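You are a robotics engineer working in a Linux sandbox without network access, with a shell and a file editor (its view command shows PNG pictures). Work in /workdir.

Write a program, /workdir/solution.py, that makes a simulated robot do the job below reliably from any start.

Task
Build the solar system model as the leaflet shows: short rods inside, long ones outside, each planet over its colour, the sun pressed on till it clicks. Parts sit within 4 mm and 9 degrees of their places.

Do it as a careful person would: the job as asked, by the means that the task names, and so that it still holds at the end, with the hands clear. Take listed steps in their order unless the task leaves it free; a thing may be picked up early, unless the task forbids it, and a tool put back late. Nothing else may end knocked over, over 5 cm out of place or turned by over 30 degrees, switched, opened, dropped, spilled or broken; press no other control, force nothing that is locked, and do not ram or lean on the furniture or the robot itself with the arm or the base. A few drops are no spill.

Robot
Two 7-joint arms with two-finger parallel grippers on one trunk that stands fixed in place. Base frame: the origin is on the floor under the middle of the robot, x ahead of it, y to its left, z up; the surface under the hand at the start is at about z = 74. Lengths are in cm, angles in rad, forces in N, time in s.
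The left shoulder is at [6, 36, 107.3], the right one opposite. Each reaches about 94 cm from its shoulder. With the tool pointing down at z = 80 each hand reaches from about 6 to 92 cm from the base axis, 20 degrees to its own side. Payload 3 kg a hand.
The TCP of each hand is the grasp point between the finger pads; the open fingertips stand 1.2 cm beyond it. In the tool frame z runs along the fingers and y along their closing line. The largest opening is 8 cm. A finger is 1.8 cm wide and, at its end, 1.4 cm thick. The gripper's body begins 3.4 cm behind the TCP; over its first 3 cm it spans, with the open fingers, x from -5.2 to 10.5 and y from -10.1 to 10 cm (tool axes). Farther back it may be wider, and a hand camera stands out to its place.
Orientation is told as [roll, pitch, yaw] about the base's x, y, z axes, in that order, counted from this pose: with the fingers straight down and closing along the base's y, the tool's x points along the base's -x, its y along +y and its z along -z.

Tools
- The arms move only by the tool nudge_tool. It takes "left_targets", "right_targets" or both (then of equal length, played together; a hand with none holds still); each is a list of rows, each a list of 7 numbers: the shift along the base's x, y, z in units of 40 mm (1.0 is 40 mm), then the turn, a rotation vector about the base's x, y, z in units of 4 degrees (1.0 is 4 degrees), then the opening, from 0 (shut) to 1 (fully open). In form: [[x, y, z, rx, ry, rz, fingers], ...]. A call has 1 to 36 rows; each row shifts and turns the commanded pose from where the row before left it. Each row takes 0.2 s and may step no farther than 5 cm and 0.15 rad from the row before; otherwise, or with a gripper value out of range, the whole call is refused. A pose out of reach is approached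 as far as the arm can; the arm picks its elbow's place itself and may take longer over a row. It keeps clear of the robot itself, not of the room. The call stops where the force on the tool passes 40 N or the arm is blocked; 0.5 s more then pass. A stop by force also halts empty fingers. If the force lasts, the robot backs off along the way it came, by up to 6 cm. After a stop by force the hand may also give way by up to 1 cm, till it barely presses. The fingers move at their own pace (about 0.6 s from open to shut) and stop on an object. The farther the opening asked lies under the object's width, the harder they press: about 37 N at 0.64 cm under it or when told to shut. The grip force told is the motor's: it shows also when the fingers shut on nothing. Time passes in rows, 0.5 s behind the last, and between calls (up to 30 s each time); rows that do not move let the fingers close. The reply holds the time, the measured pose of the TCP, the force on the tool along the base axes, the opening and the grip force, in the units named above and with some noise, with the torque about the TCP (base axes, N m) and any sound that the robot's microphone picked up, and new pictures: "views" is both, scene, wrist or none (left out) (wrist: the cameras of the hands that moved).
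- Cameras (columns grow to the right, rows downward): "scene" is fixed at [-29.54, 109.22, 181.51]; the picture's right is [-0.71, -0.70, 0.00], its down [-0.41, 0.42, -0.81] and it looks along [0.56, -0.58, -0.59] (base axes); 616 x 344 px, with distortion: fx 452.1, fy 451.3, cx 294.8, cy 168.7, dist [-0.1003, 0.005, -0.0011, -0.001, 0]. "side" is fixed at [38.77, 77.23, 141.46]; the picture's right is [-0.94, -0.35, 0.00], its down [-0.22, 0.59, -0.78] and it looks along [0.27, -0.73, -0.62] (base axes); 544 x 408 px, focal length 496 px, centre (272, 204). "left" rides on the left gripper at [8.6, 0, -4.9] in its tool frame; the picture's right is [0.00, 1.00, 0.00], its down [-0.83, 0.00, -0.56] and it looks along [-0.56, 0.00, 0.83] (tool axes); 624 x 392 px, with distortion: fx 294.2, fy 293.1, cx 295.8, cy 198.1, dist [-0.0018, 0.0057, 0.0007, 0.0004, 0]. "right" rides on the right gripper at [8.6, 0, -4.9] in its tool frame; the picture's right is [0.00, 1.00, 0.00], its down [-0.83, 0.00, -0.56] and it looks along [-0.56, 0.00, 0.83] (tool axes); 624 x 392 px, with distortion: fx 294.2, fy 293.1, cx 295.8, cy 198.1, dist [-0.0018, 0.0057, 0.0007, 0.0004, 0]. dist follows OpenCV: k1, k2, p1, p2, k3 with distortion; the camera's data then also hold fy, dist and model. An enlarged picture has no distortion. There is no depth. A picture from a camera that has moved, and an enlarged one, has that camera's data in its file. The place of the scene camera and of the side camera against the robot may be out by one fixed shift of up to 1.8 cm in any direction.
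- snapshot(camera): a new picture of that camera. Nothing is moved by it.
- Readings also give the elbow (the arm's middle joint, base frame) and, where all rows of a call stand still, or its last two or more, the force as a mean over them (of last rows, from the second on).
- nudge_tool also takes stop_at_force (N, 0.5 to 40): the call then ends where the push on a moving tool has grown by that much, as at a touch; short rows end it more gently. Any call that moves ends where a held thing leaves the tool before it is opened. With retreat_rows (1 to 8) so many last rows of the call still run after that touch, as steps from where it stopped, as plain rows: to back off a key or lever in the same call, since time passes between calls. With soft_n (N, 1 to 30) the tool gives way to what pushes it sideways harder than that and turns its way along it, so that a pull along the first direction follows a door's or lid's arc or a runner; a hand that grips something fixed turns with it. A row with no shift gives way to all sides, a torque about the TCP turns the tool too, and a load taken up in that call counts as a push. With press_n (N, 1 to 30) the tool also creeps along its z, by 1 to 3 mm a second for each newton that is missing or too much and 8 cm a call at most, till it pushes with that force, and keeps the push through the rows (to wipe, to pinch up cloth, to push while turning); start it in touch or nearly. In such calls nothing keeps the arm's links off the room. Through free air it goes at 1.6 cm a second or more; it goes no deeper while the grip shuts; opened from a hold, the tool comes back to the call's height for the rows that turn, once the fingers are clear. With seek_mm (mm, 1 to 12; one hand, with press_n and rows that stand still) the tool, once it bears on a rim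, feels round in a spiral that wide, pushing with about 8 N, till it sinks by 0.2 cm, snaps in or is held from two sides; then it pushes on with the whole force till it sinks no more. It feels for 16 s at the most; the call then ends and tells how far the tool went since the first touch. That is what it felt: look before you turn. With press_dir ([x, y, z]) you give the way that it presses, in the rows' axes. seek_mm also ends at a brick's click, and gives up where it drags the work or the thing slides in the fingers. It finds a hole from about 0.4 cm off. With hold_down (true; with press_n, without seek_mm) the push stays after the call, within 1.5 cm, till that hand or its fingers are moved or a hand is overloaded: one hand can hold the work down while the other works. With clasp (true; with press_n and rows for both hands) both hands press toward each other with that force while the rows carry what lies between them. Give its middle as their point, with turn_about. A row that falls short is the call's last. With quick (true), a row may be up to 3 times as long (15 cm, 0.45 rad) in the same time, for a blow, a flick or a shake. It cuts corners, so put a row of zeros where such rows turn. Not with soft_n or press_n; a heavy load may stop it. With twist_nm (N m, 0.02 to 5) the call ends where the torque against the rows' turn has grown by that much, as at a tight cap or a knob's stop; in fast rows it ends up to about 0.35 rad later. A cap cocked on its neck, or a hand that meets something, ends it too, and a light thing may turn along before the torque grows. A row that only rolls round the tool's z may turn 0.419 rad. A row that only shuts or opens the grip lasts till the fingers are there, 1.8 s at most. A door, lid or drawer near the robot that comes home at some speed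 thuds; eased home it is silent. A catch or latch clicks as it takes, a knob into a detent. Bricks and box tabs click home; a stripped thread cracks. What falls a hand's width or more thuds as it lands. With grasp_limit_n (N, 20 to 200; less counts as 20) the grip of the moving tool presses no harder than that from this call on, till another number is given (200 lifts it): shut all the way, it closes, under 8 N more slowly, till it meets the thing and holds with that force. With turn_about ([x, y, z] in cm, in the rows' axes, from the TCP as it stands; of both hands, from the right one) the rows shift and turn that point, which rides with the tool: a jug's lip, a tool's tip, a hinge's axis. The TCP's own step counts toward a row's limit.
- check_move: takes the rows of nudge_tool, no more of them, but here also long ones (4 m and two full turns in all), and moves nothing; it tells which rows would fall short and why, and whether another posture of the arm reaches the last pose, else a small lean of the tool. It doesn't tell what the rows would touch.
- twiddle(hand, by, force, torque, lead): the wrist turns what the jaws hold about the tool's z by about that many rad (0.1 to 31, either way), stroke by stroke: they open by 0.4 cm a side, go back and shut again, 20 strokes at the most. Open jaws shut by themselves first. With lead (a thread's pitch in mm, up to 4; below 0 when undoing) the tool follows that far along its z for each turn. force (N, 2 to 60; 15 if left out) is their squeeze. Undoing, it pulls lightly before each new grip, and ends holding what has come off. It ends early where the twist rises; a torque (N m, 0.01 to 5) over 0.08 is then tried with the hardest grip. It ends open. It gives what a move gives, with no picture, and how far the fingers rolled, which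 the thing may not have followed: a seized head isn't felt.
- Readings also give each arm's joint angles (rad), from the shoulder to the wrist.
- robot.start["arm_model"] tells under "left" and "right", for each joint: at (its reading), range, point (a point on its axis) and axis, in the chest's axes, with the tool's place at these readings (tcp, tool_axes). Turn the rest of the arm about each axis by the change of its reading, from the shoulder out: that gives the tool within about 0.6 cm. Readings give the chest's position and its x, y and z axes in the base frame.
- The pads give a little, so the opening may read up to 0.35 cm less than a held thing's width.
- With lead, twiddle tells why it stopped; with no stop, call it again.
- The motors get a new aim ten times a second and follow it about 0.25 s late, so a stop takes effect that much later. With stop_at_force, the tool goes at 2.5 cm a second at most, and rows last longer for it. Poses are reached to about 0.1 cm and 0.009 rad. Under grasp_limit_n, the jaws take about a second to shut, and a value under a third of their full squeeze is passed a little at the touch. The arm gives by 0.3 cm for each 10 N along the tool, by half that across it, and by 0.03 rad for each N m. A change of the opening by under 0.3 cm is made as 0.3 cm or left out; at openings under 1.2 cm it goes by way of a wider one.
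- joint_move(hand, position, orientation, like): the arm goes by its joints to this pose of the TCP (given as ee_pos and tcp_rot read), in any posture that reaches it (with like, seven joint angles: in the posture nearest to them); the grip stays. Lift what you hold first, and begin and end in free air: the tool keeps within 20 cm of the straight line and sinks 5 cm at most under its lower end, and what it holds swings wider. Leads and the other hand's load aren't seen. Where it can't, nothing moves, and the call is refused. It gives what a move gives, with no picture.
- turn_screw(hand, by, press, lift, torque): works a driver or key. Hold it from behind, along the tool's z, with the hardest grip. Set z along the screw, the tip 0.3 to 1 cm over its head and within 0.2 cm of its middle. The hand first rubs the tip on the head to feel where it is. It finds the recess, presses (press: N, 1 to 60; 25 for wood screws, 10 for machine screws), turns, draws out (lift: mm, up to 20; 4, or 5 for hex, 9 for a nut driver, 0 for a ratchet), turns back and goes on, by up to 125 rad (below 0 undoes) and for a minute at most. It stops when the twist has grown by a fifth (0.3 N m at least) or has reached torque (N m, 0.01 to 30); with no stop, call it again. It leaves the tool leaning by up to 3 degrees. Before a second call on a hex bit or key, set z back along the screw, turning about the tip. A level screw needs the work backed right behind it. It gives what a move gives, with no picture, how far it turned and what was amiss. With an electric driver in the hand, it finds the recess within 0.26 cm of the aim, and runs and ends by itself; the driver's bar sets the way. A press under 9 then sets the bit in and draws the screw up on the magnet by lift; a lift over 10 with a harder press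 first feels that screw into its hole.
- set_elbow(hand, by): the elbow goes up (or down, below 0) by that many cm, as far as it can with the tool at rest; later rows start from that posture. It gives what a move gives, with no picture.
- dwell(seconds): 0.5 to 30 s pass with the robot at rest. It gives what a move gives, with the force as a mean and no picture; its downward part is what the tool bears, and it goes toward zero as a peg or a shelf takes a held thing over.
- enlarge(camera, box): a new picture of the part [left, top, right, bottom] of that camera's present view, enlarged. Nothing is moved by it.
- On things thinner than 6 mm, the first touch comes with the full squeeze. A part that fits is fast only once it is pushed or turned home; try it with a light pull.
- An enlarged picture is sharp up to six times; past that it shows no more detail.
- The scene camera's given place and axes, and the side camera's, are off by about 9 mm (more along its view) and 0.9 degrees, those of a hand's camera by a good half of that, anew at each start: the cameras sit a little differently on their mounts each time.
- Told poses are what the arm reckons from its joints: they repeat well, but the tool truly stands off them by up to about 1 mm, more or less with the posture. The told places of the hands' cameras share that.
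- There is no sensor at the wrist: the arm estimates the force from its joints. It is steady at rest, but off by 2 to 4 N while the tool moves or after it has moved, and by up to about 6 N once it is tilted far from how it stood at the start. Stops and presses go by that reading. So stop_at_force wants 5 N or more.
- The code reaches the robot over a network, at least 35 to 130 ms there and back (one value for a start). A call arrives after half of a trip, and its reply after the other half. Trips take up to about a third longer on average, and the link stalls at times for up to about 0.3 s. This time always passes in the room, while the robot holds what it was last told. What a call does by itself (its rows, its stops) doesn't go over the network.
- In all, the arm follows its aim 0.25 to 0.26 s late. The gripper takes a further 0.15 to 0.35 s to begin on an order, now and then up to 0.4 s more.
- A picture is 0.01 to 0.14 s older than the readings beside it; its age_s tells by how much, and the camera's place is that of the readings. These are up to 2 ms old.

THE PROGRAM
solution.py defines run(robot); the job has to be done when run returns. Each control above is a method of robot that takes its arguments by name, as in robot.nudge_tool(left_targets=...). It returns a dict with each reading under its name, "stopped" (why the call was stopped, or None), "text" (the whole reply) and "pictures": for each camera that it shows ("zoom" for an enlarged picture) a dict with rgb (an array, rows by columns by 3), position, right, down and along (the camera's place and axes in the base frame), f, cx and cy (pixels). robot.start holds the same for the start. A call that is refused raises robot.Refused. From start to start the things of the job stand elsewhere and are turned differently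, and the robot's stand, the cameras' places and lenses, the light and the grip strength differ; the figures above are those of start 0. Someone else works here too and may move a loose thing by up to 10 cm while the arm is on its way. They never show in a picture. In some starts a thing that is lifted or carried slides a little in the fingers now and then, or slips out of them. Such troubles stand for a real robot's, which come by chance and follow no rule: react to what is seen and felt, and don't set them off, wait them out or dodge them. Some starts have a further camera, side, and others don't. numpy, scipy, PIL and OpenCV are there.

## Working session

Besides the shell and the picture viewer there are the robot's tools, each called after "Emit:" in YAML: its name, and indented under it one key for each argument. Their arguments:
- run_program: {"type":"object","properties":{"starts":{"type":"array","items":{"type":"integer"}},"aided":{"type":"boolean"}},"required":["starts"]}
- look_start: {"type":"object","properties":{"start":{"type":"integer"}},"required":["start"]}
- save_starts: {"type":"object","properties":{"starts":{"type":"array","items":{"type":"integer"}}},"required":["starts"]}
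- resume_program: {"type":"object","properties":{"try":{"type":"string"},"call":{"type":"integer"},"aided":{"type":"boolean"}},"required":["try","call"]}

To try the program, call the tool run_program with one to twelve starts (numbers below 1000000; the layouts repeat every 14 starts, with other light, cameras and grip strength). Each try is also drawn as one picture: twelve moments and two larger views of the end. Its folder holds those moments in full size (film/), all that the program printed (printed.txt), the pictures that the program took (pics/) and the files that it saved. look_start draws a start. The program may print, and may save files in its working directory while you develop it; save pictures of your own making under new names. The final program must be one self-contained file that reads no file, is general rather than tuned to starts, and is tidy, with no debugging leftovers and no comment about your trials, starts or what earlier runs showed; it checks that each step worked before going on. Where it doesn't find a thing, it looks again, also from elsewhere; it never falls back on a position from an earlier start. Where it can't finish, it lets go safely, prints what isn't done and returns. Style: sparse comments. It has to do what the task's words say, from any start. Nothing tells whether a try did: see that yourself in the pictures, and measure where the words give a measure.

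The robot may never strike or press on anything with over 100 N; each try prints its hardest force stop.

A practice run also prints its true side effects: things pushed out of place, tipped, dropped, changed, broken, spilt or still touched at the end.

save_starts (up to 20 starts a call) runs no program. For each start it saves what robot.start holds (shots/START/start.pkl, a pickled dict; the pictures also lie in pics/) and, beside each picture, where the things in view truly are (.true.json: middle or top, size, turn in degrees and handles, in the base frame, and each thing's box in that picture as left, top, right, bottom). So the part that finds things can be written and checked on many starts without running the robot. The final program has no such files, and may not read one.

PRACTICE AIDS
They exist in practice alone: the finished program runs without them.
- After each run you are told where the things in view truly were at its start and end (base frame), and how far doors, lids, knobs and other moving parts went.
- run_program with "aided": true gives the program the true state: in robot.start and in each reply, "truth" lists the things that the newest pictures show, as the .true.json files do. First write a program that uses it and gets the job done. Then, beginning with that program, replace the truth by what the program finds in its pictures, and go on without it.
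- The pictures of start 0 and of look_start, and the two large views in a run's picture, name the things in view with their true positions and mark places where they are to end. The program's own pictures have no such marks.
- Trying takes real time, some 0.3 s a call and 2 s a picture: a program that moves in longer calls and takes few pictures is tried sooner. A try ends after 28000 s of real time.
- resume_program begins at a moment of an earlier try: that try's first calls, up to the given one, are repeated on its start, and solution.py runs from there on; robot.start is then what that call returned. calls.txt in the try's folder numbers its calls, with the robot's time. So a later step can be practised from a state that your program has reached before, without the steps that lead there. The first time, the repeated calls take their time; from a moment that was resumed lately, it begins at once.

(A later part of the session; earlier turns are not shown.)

```bash
cd /workdir && cat src/e_base.py src/f_parts.py
```

```text
# ---------------------------------------------------------------- the base: x, y, z of its plate, and its turn

def sockets(base):
    a = SOCKET_TURNS + base[3]
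    return base[:3] + np.c_[ORBITS * np.cos(a), ORBITS * np.sin(a), 0 * a]


def with_base(point, old, new):
    """Where a point of the base lies if the base is at new instead of old."""
    return new[:3] + about(2, new[3] - old[3]) @ (point - old[:3])


def base_balls(base):
    return np.concatenate([chain(base[:3], base[:3] + (POST_H + PIN_H - 0.6) * UP, POST_R)]
                          + [chain(s + 0.3 * UP, s + (SOCKET_H - 0.5) * UP, SOCKET_R + 0.05) for s in sockets(base)])


def base_outline(base):
    out, few = ring(72), np.tile(ring(16), (8, 1))
    lines = base[:3] + ((ORBITS - 0.025)[:, None, None] * out).reshape(-1, 3)
    out = np.tile(out, (8, 1))
    return [Edge(lines, np.cross(UP, out), out, line_on_navy),
            Edge(np.repeat(sockets(base), 16, 0) + SPOT_R * few, np.cross(UP, few), few)]


def fit_base(shot, base, balls=(), spans=(4, 2, 1.5)):
    balls = np.r_[base_balls(base), np.reshape(balls, (-1, 4))]
    return fit_edges([shot], lambda x, s: base_outline(x), base, [0.5, 0.5, 0.4, 0.02], spans, balls)


def find_base(shot, level):
    """Finds the navy disc, then its orbit lines, then the turn of its coloured spots."""
    blue = np.clip(8 * np.log((shot.soft[..., 2] + 5) / (shot.soft[..., 0] + 5)) - 0.5, -1, 1)

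    def mean(image, points):
        uv = shot.project(points)
        return (shot.pixels(uv, image) * shot.inside(uv)).mean(-1)

    around = np.arange(-30, 30.1, 0.6)
    centres = grid(shot.pos[0] + around, shot.pos[1] + around, [level])[:, None]
    centre = centres[(2 * mean(blue, centres + np.r_[ring(40) * 14.2, ring(20) * 9.5])
                      - mean(blue, centres + ring(40) * 16.5)).argmax(), 0]
    grey = shot.soft.sum(-1)
    ridge = np.clip(grey - cv2.GaussianBlur(grey, (0, 0), 2.0), -8, 8) * (blue > 0)
    lines = (ORBITS[:, None, None] * ring(24)).reshape(-1, 3)
    slide = (centre - shot.pos) / (centre - shot.pos)[2]
    steps = grid(*[np.arange(-1.6, 1.61, 0.12)] * 2, np.arange(-2.5, 2.51, 0.5))
    centres = (centre + steps * [1, 1, 0] + steps[:, 2:] * slide)[:, None]
    centre = centres[mean(ridge, centres + lines).argmax(), 0]
    bases = [np.r_[centre, a] for a in np.radians(np.arange(-180, 180))]
    spots = np.array([(sockets(b)[:, None] + np.r_[1.05 * ring(8), 0.6 * ring(8) + SOCKET_H * UP]).reshape(-1, 3) for b in bases])
    navy = np.median(shot.colours(centre + 10.7 * ring(60)), 0)
    marked = np.minimum(dist(np.log((shot.soft + 15) / (navy + 15))), 0.6)
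    return fit_base(shot, bases[mean(marked, spots).argmax()])


def calibrate(shots, bases):
    """The camera's true place on its hand: the pads fix it near by, the level plate fixes its tilt."""
    def outline(x, shot):
        k = 6 + 4 * shots.index(shot)
        return [pad_outline(shot.correct(x[:6]))] + base_outline(x[k:k + 4])

    start = np.r_[shots[0].fix, np.ravel(bases)]
    spread = np.r_[[0.5] * 3, [0.01] * 3, [1, 1, 1, 0.03] * len(shots)]
    x, _ = fit_edges(shots, outline, start, spread, (2.5, 1.5, 1.5), base_balls(bases[0]))
    return x[:6], x[6:].reshape(-1, 4)


# ---------------------------------------------------------------- the parts and the table

@dataclass(eq=False)
class Part:
    """A rod or a ball. Its foot (lower end, or the flat with the hole) lies drop cm from its middle, against axis."""
    name: str
    radius: float
    drop: float
    tint: tuple = None
    depth: float = SOCKET_H
    pos: np.ndarray = None
    axis: np.ndarray = None
    spot: object = None
    inspected: bool = False
    true_axis: bool = True
    doubtful: bool = False
    last: np.ndarray = None
    skin: tuple = None

    @property
    def is_rod(self):
        return self.tint is None

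    @property
    def foot(self):
        return self.pos - self.drop * self.axis

    @property
    def width(self):
        return 2 * (RING_R if self.name == "Saturn" else self.radius)

    @property
    def tilt(self):
        return angle(self.axis, UP)

    @property
    def grip(self):
        """How far up the axis from the middle the fingers take it."""
        return self.drop - 0.8 if self.is_rod else -RING_DROP if self.name == "Saturn" else 0.0

    def lose(self):
        self.pos, self.spot, self.last, self.inspected = None, None, self.pos, False

    def balls(self, pos=None, axis=None):
        pos, axis = (self.pos, self.axis) if pos is None else (pos, axis)
        if self.is_rod:
            return chain(pos - (self.drop - 0.3) * axis, pos + (self.drop - 0.3) * axis, ROD_R + 0.05)
        body = np.r_[pos, self.radius][None]
        if self.name == "Saturn":
            return np.r_[body, np.c_[circle(pos - RING_DROP * axis, RING_R - 0.45, 20, axis).points, np.full(20, 0.5)]]
        return body


@dataclass(eq=False)
class Spot:
    """Where a part can rest: a socket, holder, rod or pin with its top's middle, or a flat place."""
    kind: str
    top: np.ndarray
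    index: int = None
    emptied: bool = False

    @property
    def on_base(self):
        return self.kind in ("socket", "rod", "pin")

    def nests(self, part):
        """A ball lies in the mouth of a socket or holder at any tilt."""
        return self.kind in ("socket", "holder") and not part.is_rod

    def depth(self, part):
        return 0.0 if self.nests(part) else {"socket": SOCKET_H, "holder": HOLDER_H, "flat": 0.0}.get(self.kind, part.depth)

    def seat(self, part):
        """The part's middle when it rests here."""
        return self.top + UP * (np.sqrt(part.radius ** 2 - RIM_R ** 2) if self.nests(part) else part.drop - self.depth(part))


BANDED = ("Jupiter", "Saturn", "Uranus", "Neptune")


def kit():
    """The sun, the planets and the rods. A tint is log(red/green), log(blue/green) and log(green), each against the mat's."""
    return [Part("the sun", 2.895, 2.7, (0.3, -0.9, -0.05), PIN_H),
            Part("Mercury", 1.095, 0.8, (-0.2, 0.33, -0.2), 1.25), Part("Venus", 1.44, 1.25, (-0.08, -0.34, 0.15), 1.65),
            Part("Earth", 1.585, 1.4, (-0.88, 0.59, -0.17), 1.8), Part("Mars", 1.23, 1.05, (0.72, 0.1, -0.9), 1.45),
            Part("Jupiter", 2.555, 2.4, (0.055, 0.0, -0.05), 2.0), Part("Saturn", 1.995, 1.8, (-0.08, 0.0, 0.25), 2.0),
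            Part("Uranus", 1.845, 1.65, (-0.88, 0.34, 0.15), 2.0), Part("Neptune", 1.74, 1.55, (-0.48, 1.18, -0.72), 2.0),
            *(Part(name, ROD_R, length / 2) for name, length in [("a short rod", SHORT)] * 4 + [("a long rod", LONG)] * 4)]


def tint_of(rgb):
    r, g, b = np.moveaxis(np.log(np.maximum(rgb, 0) + 10), -1, 0)
    return np.stack([r - g, b - g, g], -1)


def mat_tint(shot, base):
    points = base[:3] - BASE_H * UP + np.r_[ring(90) * (BASE_R + 3), ring(90) * (BASE_R + 6)]
    tints = tint_of(shot.colours(points[shot.inside(shot.project(points))]))
    warmth = tints[:, 0] - tints[:, 1]
    return np.median(tints[warmth > np.percentile(warmth, 85) - 0.12], 0)


class Table:
    """What is known of the work place."""
    STEP = 0.2

    def __init__(self, base, shots):
        self.base, self.parts, self.holders, self.pegs = base, kit(), [], np.zeros((0, 4))
        self.pin = Spot("pin", base[:3] + (POST_H + PIN_H) * UP)
        self.sockets = [Spot("socket", foot + SOCKET_H * UP, k) for k, foot in enumerate(sockets(base))]
        self.rods = [Spot("rod", foot + (SHORT if k < 4 else LONG) * UP, k) for k, foot in enumerate(sockets(base))]
        self.level = base[2] - BASE_H - MAT_H
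        self.corner = base[:2] - [32, 66]
        self.shape = (int(52 / self.STEP), int(132 / self.STEP))
        self.cells = self.corner + self.STEP * grid(*map(np.arange, self.shape))
        points = np.c_[self.cells, np.full(len(self.cells), self.level + MAT_H)]
        votes = 10.0 * (dist(self.cells, base[:2]) < BASE_R + 1)
        for shot in shots:
            off = dist(tint_of(shot.colours(points))[:, :2], shot.mat[:2])
            votes += np.where(off < 0.17, 1, -1) * (shot.inside(shot.project(points)) & ~hidden(shot, points))
        mat, box = (votes > 0).astype(np.uint8).reshape(self.shape), np.ones((41, 41), np.uint8)
        self.mat = cv2.morphologyEx(cv2.morphologyEx(mat, cv2.MORPH_CLOSE, box), cv2.MORPH_OPEN, box)

    def ground(self, points):
        cell = np.clip(np.round((points[..., :2] - self.corner) / self.STEP).astype(int), 0, np.subtract(self.shape, 1))
        return np.where(dist(points[..., :2], self.base[:2]) < BASE_R, self.base[2],
                        self.level + MAT_H * self.mat[cell[..., 0], cell[..., 1]])

    def balls(self, without=None):
        """All that stands on the table, as balls."""
        holders = [chain(h.top - 0.9 * UP, h.top - 1.5 * UP, HOLDER_R + 0.15) for h in self.holders]
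        parts = [p.balls() for p in self.parts if p is not without and p.pos is not None]
        return np.concatenate([base_balls(self.base), self.pegs] + holders + parts)

    def load(self):
        """All that may hide the base's print."""
        return self.balls()[len(base_balls(self.base)):] + [0, 0, 0, 0.1]

    def free_view(self, target, radius, aside, part=None):
        """A way from the target to an eye that sees it at a slant, with nothing between."""
        ways = 19 * UP + aside * ring(12)
        return ways[(ways[:, 0] + 30 * screened(target + ways, target, radius, self.balls(part))).argmin()]

    def goal_of(self, ball):
        return ([self.pin] + self.rods)[self.parts.index(ball)]

    def unclaimed(self, margin, without=None):
        """The cells that are clear of what is known to stand there."""
        balls = self.balls(without)
        free = np.ones(self.shape, np.uint8)
        for ball in balls[(balls[:, 2] - balls[:, 3] < self.base[2] + 0.5) & (balls[:, 3] != PEG_R)]:
            middle = np.round((ball[:2] - self.corner) / self.STEP).astype(int)
            cv2.circle(free, middle[::-1].tolist(), int((ball[3] + margin) / self.STEP), 0, -1)
        return free.ravel() > 0

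    def part_at(self, spot):
        return next((p for p in self.parts if p.spot is spot), None)

    def move_base(self, base):
        for spot in [self.pin] + self.sockets + self.rods:
            spot.top = with_base(spot.top, self.base, base)
        for part in self.parts:
            if part.spot and part.spot.on_base:
                part.pos = with_base(part.pos, self.base, base)
        self.base = base

    def flat_spots(self, part, near, count):
        """Free places well inside the mat or the plate, the nearest first."""
        cells = grid(*(c + np.arange(0, n * self.STEP, 1.5) for c, n in zip(self.corner, self.shape)))
        ground = self.ground(cells)
        even = (self.ground(cells[:, None] + 3.0 * ring(12)[:, :2]) == ground[:, None]).all(1)
        points = np.c_[cells, ground][even & (ground > self.level) & (cells[:, 0] < self.base[0] + 6)]
        balls = self.balls(part)
        free = (dist(points[:, None, :2], balls[:, :2]) - balls[:, 3]).min(1) - part.width / 2
        cost = dist(points[:, :2], near[:2]) + 60 / np.maximum(free, 0.01) + 1e3 * (free < 1.5)
        spots = []
        while len(spots) < count and cost.min() < 1e3:
            spots.append(Spot("flat", points[cost.argmin()]))
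            cost += 1e3 * (dist(points, spots[-1].top) < 6)
        return spots
```

```bash
cd /workdir && cat src/g_find.py src/h_close.py
```

```text
# ---------------------------------------------------------------- finding things on the table

def tint_match(shot, part, centres):
    """From 0 to 1. The worse half of the face does not count on a small ball, since its hole may show."""
    disc = 0.82 * np.sqrt(np.linspace(0.02, 1, 32))[:, None] * ring(32)[np.arange(32) * 13 % 32, :2]
    face = disc @ np.stack(across(centres - shot.pos), 1)
    colours = shot.colours(centres[:, None] + part.radius * face)

    def misfit(rgb):
        off = tint_of(rgb) - shot.mat - part.tint
        return (dist(off[..., :2]) / (0.05 + 0.16 * dist(part.tint[:2]))) ** 2 + (off[..., 2] / 0.35) ** 2

    best = misfit(colours.mean(1))
    if part.radius < 1.8:
        best = np.minimum(best, np.sort(misfit(colours), 1)[:, :16].mean(1) + 0.5)
    return np.exp(-0.25 * best)


def ball_score(shot, part, centres):
    rim = tint_of(shot.colours(centres[:, None] + 0.75 * part.radius * ring(3)))[..., :2] - shot.mat[:2]
    likely = dist(rim, part.tint[:2]).min(1) < 0.15 + 0.4 * dist(part.tint[:2])
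    score = np.zeros(len(centres))
    if likely.any():
        score[likely] = tint_match(shot, part, centres[likely])
    likely = score > 0.3
    if likely.any():
        score[likely] *= agreement(shot, [ball_outline(shot, centres[likely], part.radius, 20)])
    return score * likely


def woody(shot, points):
    return np.exp(-(dist(tint_of(shot.colours(points).mean(-2))[..., :2], shot.mat[:2]) / 0.2) ** 4)


def holder_score(shot, feet):
    return agreement(shot, holder_outline(feet, 14)) * woody(shot, feet[:, None] + HOLDER_H * UP + 0.8 * ring(6))


def peg_score(shot, feet):
    top = feet + PEG_H * UP
    glint = np.log(shot.colours(top).sum(-1) + 30) - np.log(shot.colours(circle(top, 0.6, 8).points).sum(-1).mean(-1) + 30)
    return agreement(shot, [circle(top, 0.36, 8)]) * woody(shot, top[:, None]) * (glint > 0.03)


def peaks(table, shots, height, score, allowed, count=1, apart=2.0):
    """The best places on the table for score(shot, points), as a mean over the pictures that show them."""
    points = np.c_[table.cells, table.ground(table.cells) + height]
    total, weight = np.zeros(len(points)), np.full(len(points), 0.12)
    for shot in shots:
        steep = -unit(points - shot.pos)[:, 2]
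        index = np.flatnonzero(allowed & (steep > 0.7) & shot.inside(shot.project(points), 10))
        index = index[~hidden(shot, points[index])]
        if len(index):
            value = np.zeros(len(points), np.float32)
            value[index] = score(shot, points[index])
            total[index] += steep[index] ** 3 * cv2.dilate(value.reshape(table.shape), np.ones((3, 3))).ravel()[index]
            weight[index] += steep[index] ** 3
    total = cv2.GaussianBlur((total / weight).reshape(table.shape), (0, 0), 0.7).ravel()
    found = []
    for _ in range(count):
        best = total.argmax()
        found.append((total[best], points[best]))
        total = total * (dist(table.cells, table.cells[best]) > apart)
    return found


def measure_holder(shot, foot):
    feet = foot + grid(span_of(0.7, 0.04), span_of(0.7, 0.04), [0])
    score = agreement(shot, holder_outline(feet))
    return feet[score.argmax()], score.max()


def standing_rod(shot, foot):
    """The length of the rod that stands at foot, or 0."""
    feet = foot + grid(span_of(0.3, 0.05), span_of(0.3, 0.05), [0])
    short, long = (rod_score(shot, feet, UP, length - 3.0, length).max() for length in (SHORT, LONG))
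    return 0 if max(short, long) < 0.4 else LONG if long > 0.75 * short else SHORT


def bar_score(shot, middles, half, count, ways):
    """For each middle and level way, how well the weaker side of a rod shows."""
    steps = np.linspace(-half, half, count)[:, None]
    return np.stack([np.minimum(*(agreement(shot, [Edge(middles[:, None] + steps * way + side, way + 0 * middles[:, None] * steps, side)])
                                  for side in np.outer([ROD_R, -ROD_R], np.cross(UP, way)))) for way in ways], -1)


def lying_score(shot, part, middles):
    score = woody(shot, middles[:, None])
    for half, count, ways in ((0.6, 3, ring(24)[:12]), (part.drop - 0.1, 14, ring(144)[:72])):
        likely = score > 0.4
        score[likely] = bar_score(shot, middles[likely], half, count, ways).max(1) if likely.any() else 0
    return score * likely


def loose_poses(table, shot, part):
    """Where the part may be in this picture, as (score, middle, axis), the likeliest first."""
    known = table.balls(part)
    free = table.unclaimed(0.6 * part.radius, part)

    def best(height, score):
        return peaks(table, [shot], height, lambda s, c: score(c) * ~hidden(s, c, known * [1, 1, 1, 1.2]), free, 2, part.drop + 1)

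    if part.is_rod:
        ways = ring(144)[:72]
        found = [(score, pos, ways[bar_score(shot, pos + grid(*[span_of(0.1, 0.1)] * 2, [0]), part.drop - 0.1, 14, ways).max(0).argmax()])
                 for score, pos in best(ROD_R, lambda c: lying_score(shot, part, c))]
        found += [(score - 0.15, pos, UP) for score, pos in
                  best(part.drop, lambda c: woody(shot, c[:, None]) * rod_score(shot, c - part.drop * UP, UP, 0, 2 * part.drop))]
    else:
        found = [(score - 0.05 * over, pos, UP) for over in (0.05, 1.8)
                 for score, pos in best(part.drop + over, lambda c: ball_score(shot, part, c))]
    return sorted((f for f in found if f[0] > 0.3), key=lambda f: -f[0])


# ---------------------------------------------------------------- measuring one thing from near by

def measure_ball(shot, part, guess, reach, slack):
    """Seeks the ball within reach across the view and slack along it. Gives its middle and a score."""
    way = unit(guess - shot.pos)
    frame, centre = np.array([*across(way), way]), guess
    for half, step, depth in ((reach, 0.09, span_of(slack, 0.3)), (0.09, 0.03, span_of(0.3, 0.1))):
        centres = centre + grid(span_of(half, step), span_of(half, step), depth) @ frame
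        score = agreement(shot, [ball_outline(shot, centres, part.radius, 32)]) - 0.08 * np.minimum(np.abs((centres - guess) @ way), 1)
        centre = centres[score.argmax()]
    x, _ = fit_edges([shot], lambda x, s: [ball_outline(s, centre + x @ frame, part.radius)], np.zeros(3), [0.2, 0.2, 0.1], (2.5, 1.5))
    centre = centre + x @ frame
    return centre, score.max() * min(2 * np.sqrt(tint_match(shot, part, centre[None])[0]), 1)


def hole_of(shot, part, centre):
    """The way from the ball's middle to its hole, if that shows: a dark disc in a pale rim."""
    ways = globe(int(1500 * part.radius ** 2))
    ways = ways[(ways * unit(shot.pos - centre - part.drop * ways)).sum(-1) > 0.4]
    mouth, out = (centre + part.drop * ways)[:, None], around(ways, 12)
    grey = np.log(np.maximum(shot.soft.sum(-1), 0) + 30)
    bore = shot.colours(mouth - 0.1 * ways[:, None] + 0.25 * out, grey)
    rim = mouth + (0.72 if part.name == "the sun" else 0.6) * out
    pale = dist(tint_of(shot.colours(rim).mean(1))[:, :2] - shot.mat[:2], (-0.1, 0.15))
    score = np.percentile(shot.colours(rim, grey), 20, axis=1) - np.percentile(bore, 80, axis=1) - np.maximum(pale - 0.15, 0)
    return ways[score.argmax()], score.max()


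def bands_of(shot, part, centre):
    """The axis of a banded ball (either way round), if its bands show clearly."""
    ways = globe(12000)
    points = centre + part.radius * ways
    keep = ((ways * unit(shot.pos - points)).sum(-1) > 0.55) & shot.inside(shot.project(points), 6) & ~hidden(shot, points)
    ways, points = ways[keep], points[keep]
    logs = np.log(np.maximum(shot.soft, 0) + 20)
    size = shot.fx * part.radius / dist(centre, shot.pos)
    detail = (cv2.GaussianBlur(logs, (0, 0), size / 80) - cv2.GaussianBlur(logs, (0, 0), size / 25)).sum(-1)
    along = sum((shot.colours(points + 0.02 * a, detail) - shot.colours(points - 0.02 * a, detail))[:, None] * np.cross(ways, a)
                for a in across(ways))
    weight = np.minimum(dist(along) / np.percentile(dist(along), 75), 1) ** 2
    along, trust = unit(along), weight
    for _ in range(6):
        axis = np.linalg.eigh((along * trust[:, None]).T @ along)[1][:, 0]
        trust = weight / (1 + (along @ axis / 0.15) ** 2)
    return axis, trust.sum() / weight.sum()


def axis_of(shot, part, centre, believed):
    """The ball's axis as far as the picture tells it, else None."""
    hole, contrast = hole_of(shot, part, centre)
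    axis = -hole if contrast > 0.35 else None
    if part.name in BANDED:
        pole, share = bands_of(shot, part, centre)
        if share > 0.5:
            facing = pole @ unit(shot.pos - centre)
            hint = axis if axis is not None else facing * pole if abs(facing) > 0.7 else believed
            axis = pole if pole @ hint > 0 else -pole
    return axis


def markings(shot, part, centre):
    """The picture of a ball without its shading, and where that holds."""
    rows, cols = shot.rgb.shape[:2]
    rays = shot.ray(grid(np.arange(rows), np.arange(cols))[:, ::-1].astype(float))
    face = (dist(np.cross(rays, centre - shot.pos)) < 0.9 * part.radius).reshape(rows, cols, 1).astype(np.float32)
    size = shot.fx * part.radius / dist(centre, shot.pos)
    logs = np.log(np.maximum(shot.soft, 0) + 20) * face
    fine, coarse = (cv2.GaussianBlur(logs, (0, 0), size * k) / (cv2.GaussianBlur(face, (0, 0), size * k)[..., None] + 1e-4)
                    for k in (0.025, 0.08))
    return np.tanh((fine - coarse) / 0.05) * face


def skin_of(shot, part, centre):
    """Directions from the ball's middle, and its markings there."""
    ways = globe(2000)
    points = centre + part.radius * ways
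    ways = ways[((ways * unit(shot.pos - points)).sum(-1) > 0.55) & ~hidden(shot, points)]
    return ways, shot.colours(centre + part.radius * ways, markings(shot, part, centre))


def roll_of(shot, part, centre, ways, marks):
    """The turn that lays a remembered skin on the ball as it shows now, and how well it then fits."""
    image, best = markings(shot, part, centre), np.eye(3)
    for half, step in ((0.55, 0.061), (0.06, 0.015)):
        vectors = grid(*[span_of(half, step)] * 3)
        vectors = vectors[dist(vectors) < 1.1 * half]
        turns = turn(vectors) @ best
        turned = ways @ turns.transpose(0, 2, 1)
        points = centre + part.radius * turned
        seen = (((turned * unit(shot.pos - points)).sum(-1) > 0.48) & shot.inside(shot.project(points)))[..., None]
        now = shot.colours(points, image) * seen
        score = (now * marks).sum((1, 2)) / np.sqrt(((now ** 2).sum((1, 2)) + 5) * ((seen * marks ** 2).sum((1, 2)) + 5))
        best = turns[(score - 0.1 * dist(vectors)).argmax()]
    return best, score.max()


def rod_score(shot, feet, axes, begin, length):
    """Seen end-on, a rod's sides and foot lie behind its top and count for nothing."""
    sides, top, *foot = (agreement(shot, [edge]) for edge in rod_outline(shot, feet, axes, begin, length))
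    tops = feet + length * axes
    apart = np.radians(angle(tops - shot.pos, feet + begin * axes - shot.pos)) * dist(tops, shot.pos) / ROD_R
    shown = np.clip(apart - 0.5, 0, 1)
    return (top + shown * (sides + sum(foot)) + (1 - shown) * 0.35 * (1 + len(foot))) / (2 + len(foot))


def measure_rod(shot, part, top, axis, begin, basis, ranges):
    """Tries the rod at all moves along the basis (a shift of its top, a change of its axis), and refines the best one."""
    length, moves = 2 * part.drop, grid(*ranges) @ basis
    tops, axes = top + moves[:, :3], unit(axis + moves[:, 3:])
    score = rod_score(shot, tops - length * axes, axes, begin, length)
    k = (score - 0.08 * np.minimum(dist(moves[:, :3]) + length * dist(moves[:, 3:]), 1)).argmax()

    def pose(x):
        move = moves[k] + x @ basis
        new = unit(axis + move[3:])
        return top + move[:3] - length * new, new

    x, _ = fit_edges([shot], lambda x, s: rod_outline(s, *pose(x), begin, length, 16), np.zeros(len(basis)),
                     [4 * (r[1] - r[0]) for r in ranges], (2.5, 1.5))
    foot, axis = pose(x)
    return foot + part.drop * axis, axis, score[k]


def moves_in_plane(axis, side):
    """A rod's shift along its axis, its shift to the side and its turn to that side."""
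    return np.array([[*axis, 0, 0, 0], [*side, 0, 0, 0], [0, 0, 0, *side]])
```

```bash
cd /workdir && cat src/i_plan.py; cat t_log.py t_rod.py lg.py dv.py
```

```text
# ---------------------------------------------------------------- choosing a hand and how it leans

ATTITUDES = attitude(*grid(np.arange(-180, 180, 7.5), np.arange(-50, 81, 5.0)).T)
LOOK_HEIGHT = 4.5


def clearance(table, pos, rot, width, balls):
    """For each pose, the gripper's least distance from the balls, the ground and the leaflet behind the base."""
    rim = np.c_[table.base[:3] - 0.9 * UP + (BASE_R - 0.8) * ring(72), np.full(72, 0.9)]
    balls = np.r_[balls, rim]
    balls = balls[dist(balls[:, None, :3], pos[::4]).min(1) < 24]
    local = (balls[:, :3] - pos[:, None]) @ rot
    gap = (gripper_gap(local, width) - balls[:, 3]).min(1, initial=9)
    own = gripper_points(width, 3)
    points = pos[:, None] + own @ rot.transpose(0, 2, 1)
    over = points[..., 2] - table.ground(points) + np.where(own[:, 2] > -2.3, 2.0, -0.2)
    before = table.base[0] + BASE_R + 2 + 0.3 * (points[..., 2] - table.level) - points[..., 0]
    return np.minimum(gap, np.minimum(over, before).min(1))


def tips_lift(table, pos, rot, width, floor=-np.inf):
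    """How much higher the tool has to be for its fingertips to stay off the ground."""
    tips = grid([-0.9, 0.9], np.outer([-1, 1], [width / 2 - 0.8, width / 2 + 1.4]).ravel(), [1.2])
    tips = pos[..., None, :] + tips @ np.swapaxes(rot, -1, -2)
    return np.maximum(np.maximum(table.ground(tips), floor) + 0.1 - tips[..., 2], 0).max(-1)


def screened(eyes, target, radius, balls):
    """Whether something bulky stands between each eye and a ball of that radius at target."""
    balls = balls[balls[:, 3] > 0.6]
    way = (target - eyes)[..., None, :]
    share = np.maximum(((balls[:, :3] - eyes[..., None, :]) * way).sum(-1) / dist(way) ** 2, 0)
    miss = dist(eyes[..., None, :] + share[..., None] * way, balls[:, :3])
    return ((miss < balls[:, 3] + share * radius) & (share < 1 - radius / dist(way))).any(-1)


def nest_floor(part, middle):
    return -np.inf if part.is_rod else middle[2] - part.radius + 0.15


@dataclass
class Plan:
    cost: float
    arm: Arm
    part: Part
    spot: Spot
    take: np.ndarray
    leave: np.ndarray
    early: float
    axis: np.ndarray


class Planner:
    """Weighs the attitudes of each hand for taking a part and for leaving it at a spot."""

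    def __init__(self, table, arms, shunned):
        self.table, self.arms, self.shunned, self.known = table, arms, shunned, {}
        upright = [about(2, np.radians(np.arange(0, 360, 7.5))) @ turn(swing(arm.hold[1], UP)) for arm in arms if arm.held]
        self.rots = np.concatenate([ATTITUDES] + upright)
        self.leans = np.round(np.degrees(np.arctan2(self.rots[:, 2, 0], -self.rots[:, 2, 2])))

    def costs(self, arm, part, point, floor, opening):
        """The cost of each attitude with the pads at point, for a hand that comes straight down."""
        key, rots = (arm.side, part, opening, *np.round(point, 2)), self.rots
            pos = point - rots @ POCKET
            lift = tips_lift(self.table, pos, rots, opening, floor)
            pos = pos + lift[:, None] * UP
            cost, _, wrist = arm.posture(pos, rots)
            cost += 4 * lift ** 2 + np.where(lift > (1.1 if part.is_rod else 0.8), np.inf, 0)
            ok = np.isfinite(cost)
            if ok.any():
                balls = self.table.balls(part)
                others = balls[dist(balls[:, :2], point[:2]) > 0.45]
                gap = np.minimum((dist(wrist[ok, None], balls[:, :3]) - balls[:, 3]).min(1), wrist[ok, 2] - self.table.level) - 7
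                for height in np.linspace(0, LOOK_HEIGHT, 4):
                    gap = np.minimum(gap, clearance(self.table, pos[ok] + height * UP, rots[ok], opening, others))
                cost[ok] += np.where(gap > 0.2, 2.5 / np.maximum(gap, 0.2) ** 1.3, np.inf)
            for side, place, rot in self.shunned:
                if side == arm.side and dist(place[:2], point[:2]) < 1:
                    cost += 1.5 + 6 * (np.einsum("nij,ij->n", rots, rot) > 2.8)
            crossing = max(-arm.sign * point[1] - 25, 0) / 3
            self.known[key] = cost + ((self.leans - 25) / 35) ** 2 + 8 * rots[:, 2, 1] ** 2 + crossing

    def take_costs(self, arm, part, pos, axis):
        cost = self.costs(arm, part, pos + part.grip * axis, nest_floor(part, pos), part.width + 1.3).copy()
        eyes = pos + part.grip * axis + LOOK_HEIGHT * UP + self.rots @ arm.mount[0]
        cost += 8 * screened(eyes, pos, 0.8 * part.radius, self.table.balls(part))
        if part.is_rod or part.name == "Saturn":
            cost[np.abs(self.rots[:, :, 1] @ axis) > 0.08] = np.inf
        return cost

    def leave_costs(self, arm, part, spot):
        """Also how far over its seat the part is let go: a crowded place is left early, once the part is guided."""
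        seat, depth = spot.seat(part), spot.depth(part)
        choices = np.array([0.15, depth - 0.6] if depth > 1 and spot.kind != "pin" else [0.0])
        cost = np.array([self.costs(arm, part, seat + (part.grip + early) * UP, nest_floor(part, seat), part.width + 0.6)
                         + 1.5 * (early > 0.2) for early in choices])
        return cost.min(0), choices[cost.argmin(0)]

    def grips(self, part):
        """Plans for taking hold of a part and leaving it where it is."""
        costs = [(arm, self.take_costs(arm, part, part.pos, UP)) for arm in self.arms]
        return [Plan(cost[k], arm, part, part.spot, self.rots[k], self.rots[k], 0.0, UP)
                for arm, cost in costs for k in cost.argsort()[:3] if np.isfinite(cost[k])]

    def plans(self, part, spot, pos=None, axis=None):
        """The best plan of each hand for each lean, from where the part is or from the pose given."""
        holding = [arm for arm in self.arms if arm.held is part and pos is None]
        if pos is None and not holding and part.is_rod and part.tilt > 45:
            return self.plans(part, spot, part.pos, part.axis) + self.plans(part, spot, part.pos, -part.axis)
        pos, axis = (part.pos, part.axis) if pos is None else (pos, axis)
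        found, rots = [], self.rots
        for arm in holding or self.arms:
            if max(dist(pos, arm.shoulder), dist(spot.top, arm.shoulder)) > 96:
                continue
            takes, take, leans = ((arm.rot[None], np.zeros(1), np.zeros(1)) if holding
                                  else (rots, self.take_costs(arm, part, pos, axis), self.leans))
            leave, early = self.leave_costs(arm, part, spot)
            i, j = np.flatnonzero(np.isfinite(take)), np.flatnonzero(np.isfinite(leave))
            tilt = np.degrees(np.arccos(np.clip((axis @ takes[i]) @ rots[j, 2].T, -1, 1)))
            rim = np.degrees(np.arccos(min(part.drop / part.radius, 1)))
            if spot.nests(part):
                least = 68 if part.name == "Saturn" else rim + np.degrees(np.arcsin(RIM_R / part.radius)) + 6
                most = 180 if holding else angle(axis, UP) - 20
                extra = np.where((tilt > least) & (tilt < most), np.maximum(tilt - 60, 0) / 5, np.inf)
            else:
                extra = np.where(tilt < (0.5 * rim if spot.kind == "flat" else 4.5), tilt / 2.5, np.inf)
            swung = angle(takes[i, None, :, 1], rots[j, :, 1])
            total = take[i, None] + leave[j] + extra + (swung / 150) ** 2 + dist(pos, spot.top) / 12
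            for lean in np.unique(leans[i]) if len(j) else ():
                rows = np.flatnonzero(leans[i] == lean)
                row, col = np.unravel_index(total[rows].argmin(), (len(rows), len(j)))
                found.append(Plan(total[rows[row], col], arm, part, spot, takes[i[rows[row]]], rots[j[col]], early[j[col]], axis))
        return [plan for plan in found if np.isfinite(plan.cost)]

    def stations(self, part, near, flat):
        if flat:
            return self.table.flat_spots(part, near, 5)
        free = [s for s in self.table.holders + self.table.sockets if self.table.part_at(s) in (None, part)]
        return sorted(free, key=lambda s: dist(s.top, near))[:5]

    def next_moves(self, parts, goal):
        """Moves that bring one of the parts to the goal, or on its way there."""
        moves = [m for p in parts if p.is_rod or p.true_axis for m in self.plans(p, goal)]
        if min((m.cost for m in moves), default=np.inf) > 20:
            part = min(parts, key=lambda p: dist(p.pos, goal.top) + p.tilt)
            middle = np.r_[self.table.base[0] - 12, 0.3 * self.table.base[1], self.table.base[2]]
            flat, upright = not part.is_rod, part.true_axis and part.tilt < 5
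            spots = self.stations(part, middle, flat) + ([] if upright else self.stations(part, part.pos, flat))
            for spot in spots:
                if spot is not goal and not (upright and dist(spot.seat(part), part.pos) < 1):
                    first = self.plans(part, spot)
                    then = min((m.cost for m in self.plans(part, goal, spot.seat(part), UP)), default=40) if first else 0
                    moves += [replace(m, cost=m.cost + then + 3) for m in first if then < 40 or not upright]
            if flat and not upright:
                moves += [replace(m, cost=m.cost + 45) for s in self.stations(part, part.pos, False) for m in self.plans(part, s)]
        return moves
import pickle as _pk, time as _tm
_LOG=[]; _SH=[]
def _f(v): return str(np.round(np.asarray(v,float),2).tolist())
def _log(*a): _LOG.append(f'[{_S["t"]:.0f}s #{_S["n"]}] '+' '.join(map(str,a)))
_S={'t':0,'n':0,'truth':None}
_print=print
def print(*a,**k):
    _log('PRINT',*a)
    if 'again' in str(a): _save()
def _save():
    import copyreg,io
    class P(_pk.Pickler):
        def persistent_id(s,o):
            if isinstance(o,_R): return 'robot'
            if isinstance(o,type) and o.__name__ in('Builder','Arm','Part','Spot','Table'): return o.__name__
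    B=_B[0]; cells,B.table.cells=B.table.cells,None
    with open(f'state{_S["n"]}.pkl','wb') as f: P(f,2).dump([B.__dict__,_S])
    B.table.cells=cells
def _load(robot,f):
    class U(_pk.Unpickler):
        def persistent_load(s,i): return robot if i=='robot' else globals()[i]
    d,S=U(open(f,'rb')).load(); B=Builder.__new__(Builder); B.__dict__.update(d); _S.update(S); _B[0]=B
    B.table.cells=B.table.corner+B.table.STEP*grid(*map(np.arange,B.table.shape)); return B
_STATE=None
def _wrap(cls,name,after):
    f=getattr(cls,name)
    def g(self,*a,**k):
        r=f(self,*a,**k); after(self,r,*a,**k); return r
    setattr(cls,name,g)
def _hl(R):
    y=R[:,1]; h=np.degrees(np.arctan2(y[0],-y[1])); return f'{h:.0f}/{np.degrees(np.arctan2(R[2,0],-R[2,2])):.0f}'
def _pack(s):
    d=dict(s.__dict__); d['soft']=d['slopes']=None; d['rgb']=cv2.imencode('.jpg',np.clip(s.rgb+.5,0,255).astype('u1'),[1,97,cv2.IMWRITE_JPEG_SAMPLING_FACTOR,0x111111])[1]; d['n']=_S['n']; return d
_wrap(Arm,'look',lambda s,r,*a,**k:_SH.append((s.side,_pack(r))))
_wrap(Builder,'choose',lambda s,p,*a:_log('PLAN',p.part.name,_f(p.part.pos),f'tilt {p.part.tilt:.0f}',p.arm.side,p.spot.kind,p.spot.index,_f(p.spot.top),_hl(p.take),_hl(p.leave),f'early {p.early:.2f} cost {p.cost:.1f}'))
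_wrap(Builder,'take',lambda s,r,p:_log('  took',p.arm.width,_f(p.arm.hold[0]),_f(p.arm.hold[1])))
_wrap(Builder,'measure_held',lambda s,r,a:_log('  held',_f(a.hold[0]),_f(a.hold[1])))
_wrap(Builder,'sight',lambda s,r,a,sp:_log('  sight',_f(r.top-sp.top-a.offset)))
_wrap(Builder,'survey',lambda s,r:_log('SURVEY',_f(s.table.base),[_f(a.offset) for a in s.arms],len(s.table.pegs),[p.name for p in s.table.parts if p.pos is None]))
_wrap(Builder,'survey',lambda s,r:_save())
def _logfn(name,fmt):
    f=globals()[name]
    def g(*a,**k):
        r=f(*a,**k); _log('   ',name,fmt(r,*a)); return r
    globals()[name]=g
_logfn('measure_ball',lambda r,s,p,g,*a:f'{p.name} {_f(r[0]-g)} {r[1]:.2f}')
_logfn('measure_rod',lambda r,s,p,t,ax,*a:f'{_f(r[0]+p.drop*r[1]-t)} tilt {angle(r[1],ax):.1f} {r[2]:.2f}')
_logfn('fit_base',lambda r,*a:f'{_f(r[0])} {r[1]:.2f}')
_logfn('axis_of',lambda r,s,p,c,b:None if r is None else f'{angle(r,UP):.1f} vs {angle(r,b):.1f}')
_NAMES={'grey':'Mercury','yellow':'Venus','blue and':'Earth','red':'Mars','striped':'Jupiter','ringed':'Saturn','teal':'Uranus','dark blue':'Neptune','orange':'the sun','short':'a short rod','long':'a long rod'}
_seen={}
def _truth(T,cam):
    B=_B[0]
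    if not B.table or not len(B.table.pegs): return
    for t in T:
        if t['tilt'] is None: continue
        nm=next((v for k,v in _NAMES.items() if t['name'].startswith(k)),None)
        if t['name']=='model base' and dist(t['centre'][:2],B.table.base[:2])>.35 and _seen.get('b')!=t['centre']: _seen['b']=t['centre']; _log('  TRUTH base',t['centre'],t['yaw'])
        if nm is None: continue
        if 'rod' not in nm and not any(a.held for a in B.arms if a.held and a.held.name==nm):
            o=_seen.get('at'+nm)
            if o is not None and dist(o,t['centre'])>.16 and t['centre'][2]>81 and dist(o,t['centre'])<1 and abs(o[2]-t['centre'][2])<.15: _log('  TRUTH moved',nm,o,t['centre'],[0,0,0])
            if o is None or dist(o,t['centre'])>.16: _seen['at'+nm]=t['centre']
        P=[p for p in B.table.parts if p.name==nm and p.pos is not None]
        p=min(P,key=lambda p:dist(p.pos,t['centre'])) if P else None
        arm=next((a for a in B.arms if p is not None and a.held is p),None)
        d=np.array(t['centre'])-(p.pos-(arm.offset if arm else 0)+(0 if p.is_rod else (p.radius-p.drop)/2*p.axis)) if p else np.ones(3)
        if arm and cam and _seen.get('h')!=_S['n']-1 and not _seen.update(h=_S['n']) or not arm and (dist(d)>.55 or p.inspected and abs(t['tilt']-p.tilt)>6) and _seen.get((nm,tuple(t['centre'])))!=t['tilt']:
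            _seen[(nm,tuple(t['centre']))]=t['tilt']; _log('  TRUTH',nm,'held' if arm else t['centre'],_f(d),'tilt',t['tilt'],'believed',p and round(float(p.tilt)))
_logfn('measure_holder',lambda r,s,f:f'{_f(r[0])} {_f(r[0]-f)} {r[1]:.2f}')
_logfn('standing_rod',lambda r,s,f:f'{r} '+_f([rod_score(s,f+grid(span_of(0.3, 0.05), span_of(0.3, 0.05), [0]),UP,l-3,l).max() for l in (SHORT,LONG)]))
_logfn('hole_of',lambda r,*a:f'{r[1]:.2f}') if 0 else 0
_wrap(Builder,'examine',lambda s,r,a:_log('  examine',_f(a.hold[0]),_f(a.hold[1]),a.held.true_axis))
_wrap(Builder,'confirm',lambda s,r,a,p:_log('  seated',p.name,_f(r),round(float(p.tilt))))
_wrap(Builder,'reseat',lambda s,r,p:_log('  RESEAT',p.name))
_wrap(Arm,'unwind',lambda s,r:_S['n']>3 and _log('  UNWIND',s.side))
_wrap(Builder,'search',lambda s,r,p:_log('  SEARCH',p.name,p.pos is not None and _f(p.pos),_f(p.axis) if p.axis is not None else 0))
_logfn('loose_poses',lambda r,*a:[(round(f[0],2),_f(f[1]),_f(f[2])) for f in r])
_logfn('roll_of',lambda r,*a:f'{dist(turn_of(r[0]))*57.3:.1f} {r[1]:.2f}')
class _R:
    def __init__(s,r): s._r=r; s.start=r.start; s.Refused=r.Refused
    def __getattr__(s,n):
        f=getattr(s._r,n)
        def g(**k):
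            r=f(**k); _S['n']+=1; _S['t']=r.get('time_s',_S['t'])
            if n=='nudge_tool':
                h='left' if 'left_targets' in k else 'right'
                extra=[l for l in r['text'].split('\n') if l and not l.startswith(('left','right','time_s','chest'))]
                if r['stopped'] or 'heard' in r['text'] or k.get('stop_at_force',15)!=15 and _B[0].arms[h=='right'].held: _log('    call',h,r[h+'_ee_pos'],r[h+'_wrist_force'],r[h+'_gripper_width'],' | '.join(extra)[:80])
            if 'truth' in r: _truth(r['truth'],k.get('camera'))
            if n=='check_move' and 'every row is in reach' not in r['text']: _log('    check',r['text'][:300].replace('\n',' '))
            return r
        return g
_B=[None]
_init=Builder.__init__
def _i(self,robot): _B[0]=self; _init(self,robot)
Builder.__init__=_i
_run=run
def run(robot):
    t=_tm.process_time()
    try:
        if _STATE: B=_load(_R(robot),_STATE); B.work(); B.finish()
        else: _run(_R(robot))
    except Exception:
        import traceback; _log('CRASH',traceback.format_exc()); _print(traceback.format_exc()[-260:])
    open('log.txt','w').write('\n'.join(_LOG)+'\n'); _pk.dump(_SH,open('shots.pkl','wb'))
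    _print(f'cpu {_tm.process_time()-t:.0f} done {len(_B[0].done)}')
def _work(self):
    T=self.table; rods=[p for p in T.parts if p.is_rod and p.pos is not None]
    short=[p for p in rods if p.drop<3]; long=[p for p in rods if p.drop>3]
    b=T.base[:3]
    for part,xy in ((short[0],b+[-5,-10,0]),(long[0],b+[-14,-17,0]),(short[1],b+[-20,10,0]),(long[1],b+[3,26,0])):
        try:
            spot=Spot('holder',np.r_[xy[:2],T.ground(xy)+5])
            plan=min(Planner(T,self.arms,[]).plans(part,spot),key=lambda m:m.cost); self.take(plan); arm=plan.arm
            pos,rot=self.leave_pose(plan,spot,0)
            self.travel(arm,pos,turn([.1,.15,0])@rot); arm.held=None; arm.fingers(3); self.lose(part); self.rise(arm,5)
            a=self.look_at(spot.top-5*UP,30*UP); a.look(); r=self.robot.snapshot(camera=a.side)
            for t in r['truth']:
                if 'rod' in t['name'] and t['tilt']>5: _log('LYING',t)
        except Trouble as e: print(e)
Builder.work=_work
"""python3 lg.py RUN [all|from-to]: compact log; by default only plans and anomalies"""
import sys,glob,re
for f in sorted(glob.glob(f'/workdir/runs/{sys.argv[1]}*/log.txt')):
    print('==',f.split('/')[3]); last=None; mode=sys.argv[2] if len(sys.argv)>2 else ''
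    for l in open(f).read().split('\n'):
        m=re.match(r'\[(\d+)s #(\d+)\] *(.*)',l)
        if not m:
            if l: print(l[:160])
            continue
        n,t=int(m[2]),m[3]; nums=[float(x) for x in re.findall(r'-?\d+\.?\d*',t)]
        if '-' in mode:
            a,b=map(int,mode.split('-'))
            if not a<=n<=b or t=='axis_of None': continue
        elif mode!='all':
            k=t.split()[0]
            if k in('took','held','fit_base','measure_holder','standing_rod'): continue
            if k=='SURVEY' and t.endswith('[]'): continue
            if k=='PLAN' and mode!='p' and re.search(r'(Mercury|Venus|Earth|Mars|Jupiter|Saturn|Uranus|Neptune).* rod \d|rod .* socket|sun.* pin',t): continue
            if k=='axis_of' and (not nums or nums[1]<3): continue
            if k=='roll_of' and (nums[0]<5 and nums[1]>.35 or nums[1]>.75): continue
            if k=='TRUTH' and 'rod' in t and 'held' not in t and 3<nums[5]<3.7 and nums[6]==0: continue
            if 'heard: snap' in t: continue
            if k=='TRUTH' and 'held' not in t and -1.2<nums[5]<0 and nums[2]>81 and max(map(abs,nums[3:5]))<.3: continue
            if k=='sight' and max(map(abs,nums))<.2: continue
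            if k=='call' and 'stopped' not in t and 'heard' not in t: continue
            if k in('measure_ball','measure_rod') and max(map(abs,nums[:3]))<.35 and nums[-1]>.5: continue
            if 'seated' in t and nums and max(map(abs,nums[:3]))<.2 and nums[3]<5: continue
            if k=='TRUTH' and 'held' in t and max(map(abs,nums[:3]))<.25 and abs(nums[3]-nums[4])<3: continue
        key=re.sub(r'[-\d.]+','',t)[:40]
        if key==last and t.startswith(('check','TRUTH','call')): continue
        last=key; print(f'#{n}',t.replace(', ',',').replace('the force on the tool changed by as much as was a','').split(' in row')[0][:150])
import numpy as np, pickle, cv2
from scipy.spatial.transform import Rotation as Rot
from scipy.optimize import least_squares
from scipy.ndimage import map_coordinates, gaussian_filter
np.set_printoptions(precision=3,suppress=True,linewidth=150)
R0=np.diag([-1.,1,-1])
def rpy2R(r): return Rot.from_euler('xyz',r).as_matrix()@R0
def load(f): return pickle.load(open(f,'rb'))
def camRt(p):
    R=np.array([p['right'],p['down'],p['along']]).T; u,_,vt=np.linalg.svd(R); return u@vt,np.array(p['position'],float)
def proj(p,X,d=None):
    R,t=camRt(p)
    if d is not None: t=t+R@d[:3]; R=R@Rot.from_rotvec(d[3:]).as_matrix()
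    c=(np.asarray(X,float)-t)@R; x=c[...,0]/c[...,2]; y=c[...,1]/c[...,2]
    if 'dist' in p:
        k1,k2,p1,p2,k3=p['dist']; r=x*x+y*y; s=1+k1*r+k2*r*r+k3*r**3
        x,y=x*s+2*p1*x*y+p2*(r+2*x*x),y*s+p1*(r+2*y*y)+2*p2*x*y
    return np.stack([p['cx']+p['f']*x,p['cy']+p.get('fy',p['f'])*y],-1)
def samp(im,uv): 
    return cv2.remap(im,uv[...,0].astype('f4'),uv[...,1].astype('f4'),cv2.INTER_LINEAR)
def shots(f):
    import core
    D,T=load(f); out={}
    for h,S in D.items():
        out[h]=[]
        for d in S:
            s=core.Shot.__new__(core.Shot); s.__dict__.update(d); s.rgb=s.rgb.astype('f4'); s.grain=d.get('grain',1.); s.slopes=None; s.soft=cv2.GaussianBlur(s.rgb,(0,0),.8*s.grain); out[h].append(s)
    return out,T
def mont(ims,cols,f='/tmp/m.png'):
    h=max(i.shape[0] for i in ims);w=max(i.shape[1] for i in ims); W=np.zeros((h*((len(ims)+cols-1)//cols),w*cols,3),'u1')
    for k,i in enumerate(ims): W[h*(k//cols):h*(k//cols)+i.shape[0],w*(k%cols):w*(k%cols)+i.shape[1]]=np.clip(i if i.ndim==3 else i[...,None],0,255)
    cv2.imwrite(f,W[...,::-1])
class FakeRobot:
    def __init__(s,start): s.start=start
def start_shots(n):
    import core,json
    d=load(f'/workdir/shots/{n}/start.pkl'); out={}
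    for h in('left','right'):
        a=core.Arm(FakeRobot(d),h); a.lens=d['pictures'][h]; p,r=core.told_pose(a.lens); a.mount=(a.rot.T@(p-a.pos),a.rot.T@r)
        out[h]=(a,core.Shot(a,a.lens))
    T={}
    for c in d['pictures']:
        for t in json.load(open(f'/workdir/shots/{n}/pics/000_{c}.true.json'))['things']: T[(t['name'],tuple(t['centre']))]=t
    return out,list(T.values())
def draw(s,curves,box=None,k=3,col=(255,0,255)):
    r,c=s.rgb.shape[:2]; x0,y0,x1,y1=box or (0,0,c,r)
    im=cv2.resize(np.clip(s.rgb[y0:y1,x0:x1],0,255).astype('u1'),None,fx=k,fy=k,interpolation=cv2.INTER_CUBIC)
    for X in curves:
        for u in (s.project(np.reshape(X,(-1,3)))-[x0,y0]+.5)*k-.5:
            if 0<=u[0]<im.shape[1]-1 and 0<=u[1]<im.shape[0]-1: im[int(u[1]+.5),int(u[0]+.5)]=col
    return im
def logshots(run):
    import core,glob
    out=[]
    for side,d in load(glob.glob(f'/workdir/runs/{run}*/shots.pkl')[0]):
        s=core.Shot.__new__(core.Shot); s.__dict__.update(d); s.side=side; s.rgb=cv2.imdecode(s.rgb,1).astype('f4'); s.soft=cv2.GaussianBlur(s.rgb,(0,0),.8*s.grain); out.append(s)
    return out
def show(run,ns,cols=3,k=.7):
    S=[s for s in logshots(run) if s.n in ns]
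    ims=[cv2.resize(s.rgb,None,fx=k*624/s.rgb.shape[1],fy=k*624/s.rgb.shape[1],interpolation=cv2.INTER_AREA) for s in S]
    for s,i in zip(S,ims): cv2.putText(i,str(s.n),(3,14),0,.5,(255,0,255),1)
    mont(ims,cols)
if __name__=='__main__':
    import sys; show(sys.argv[1],[int(a) for a in sys.argv[2].split(',')],*[t(a) for t,a in zip((int,float),sys.argv[3:])])
```

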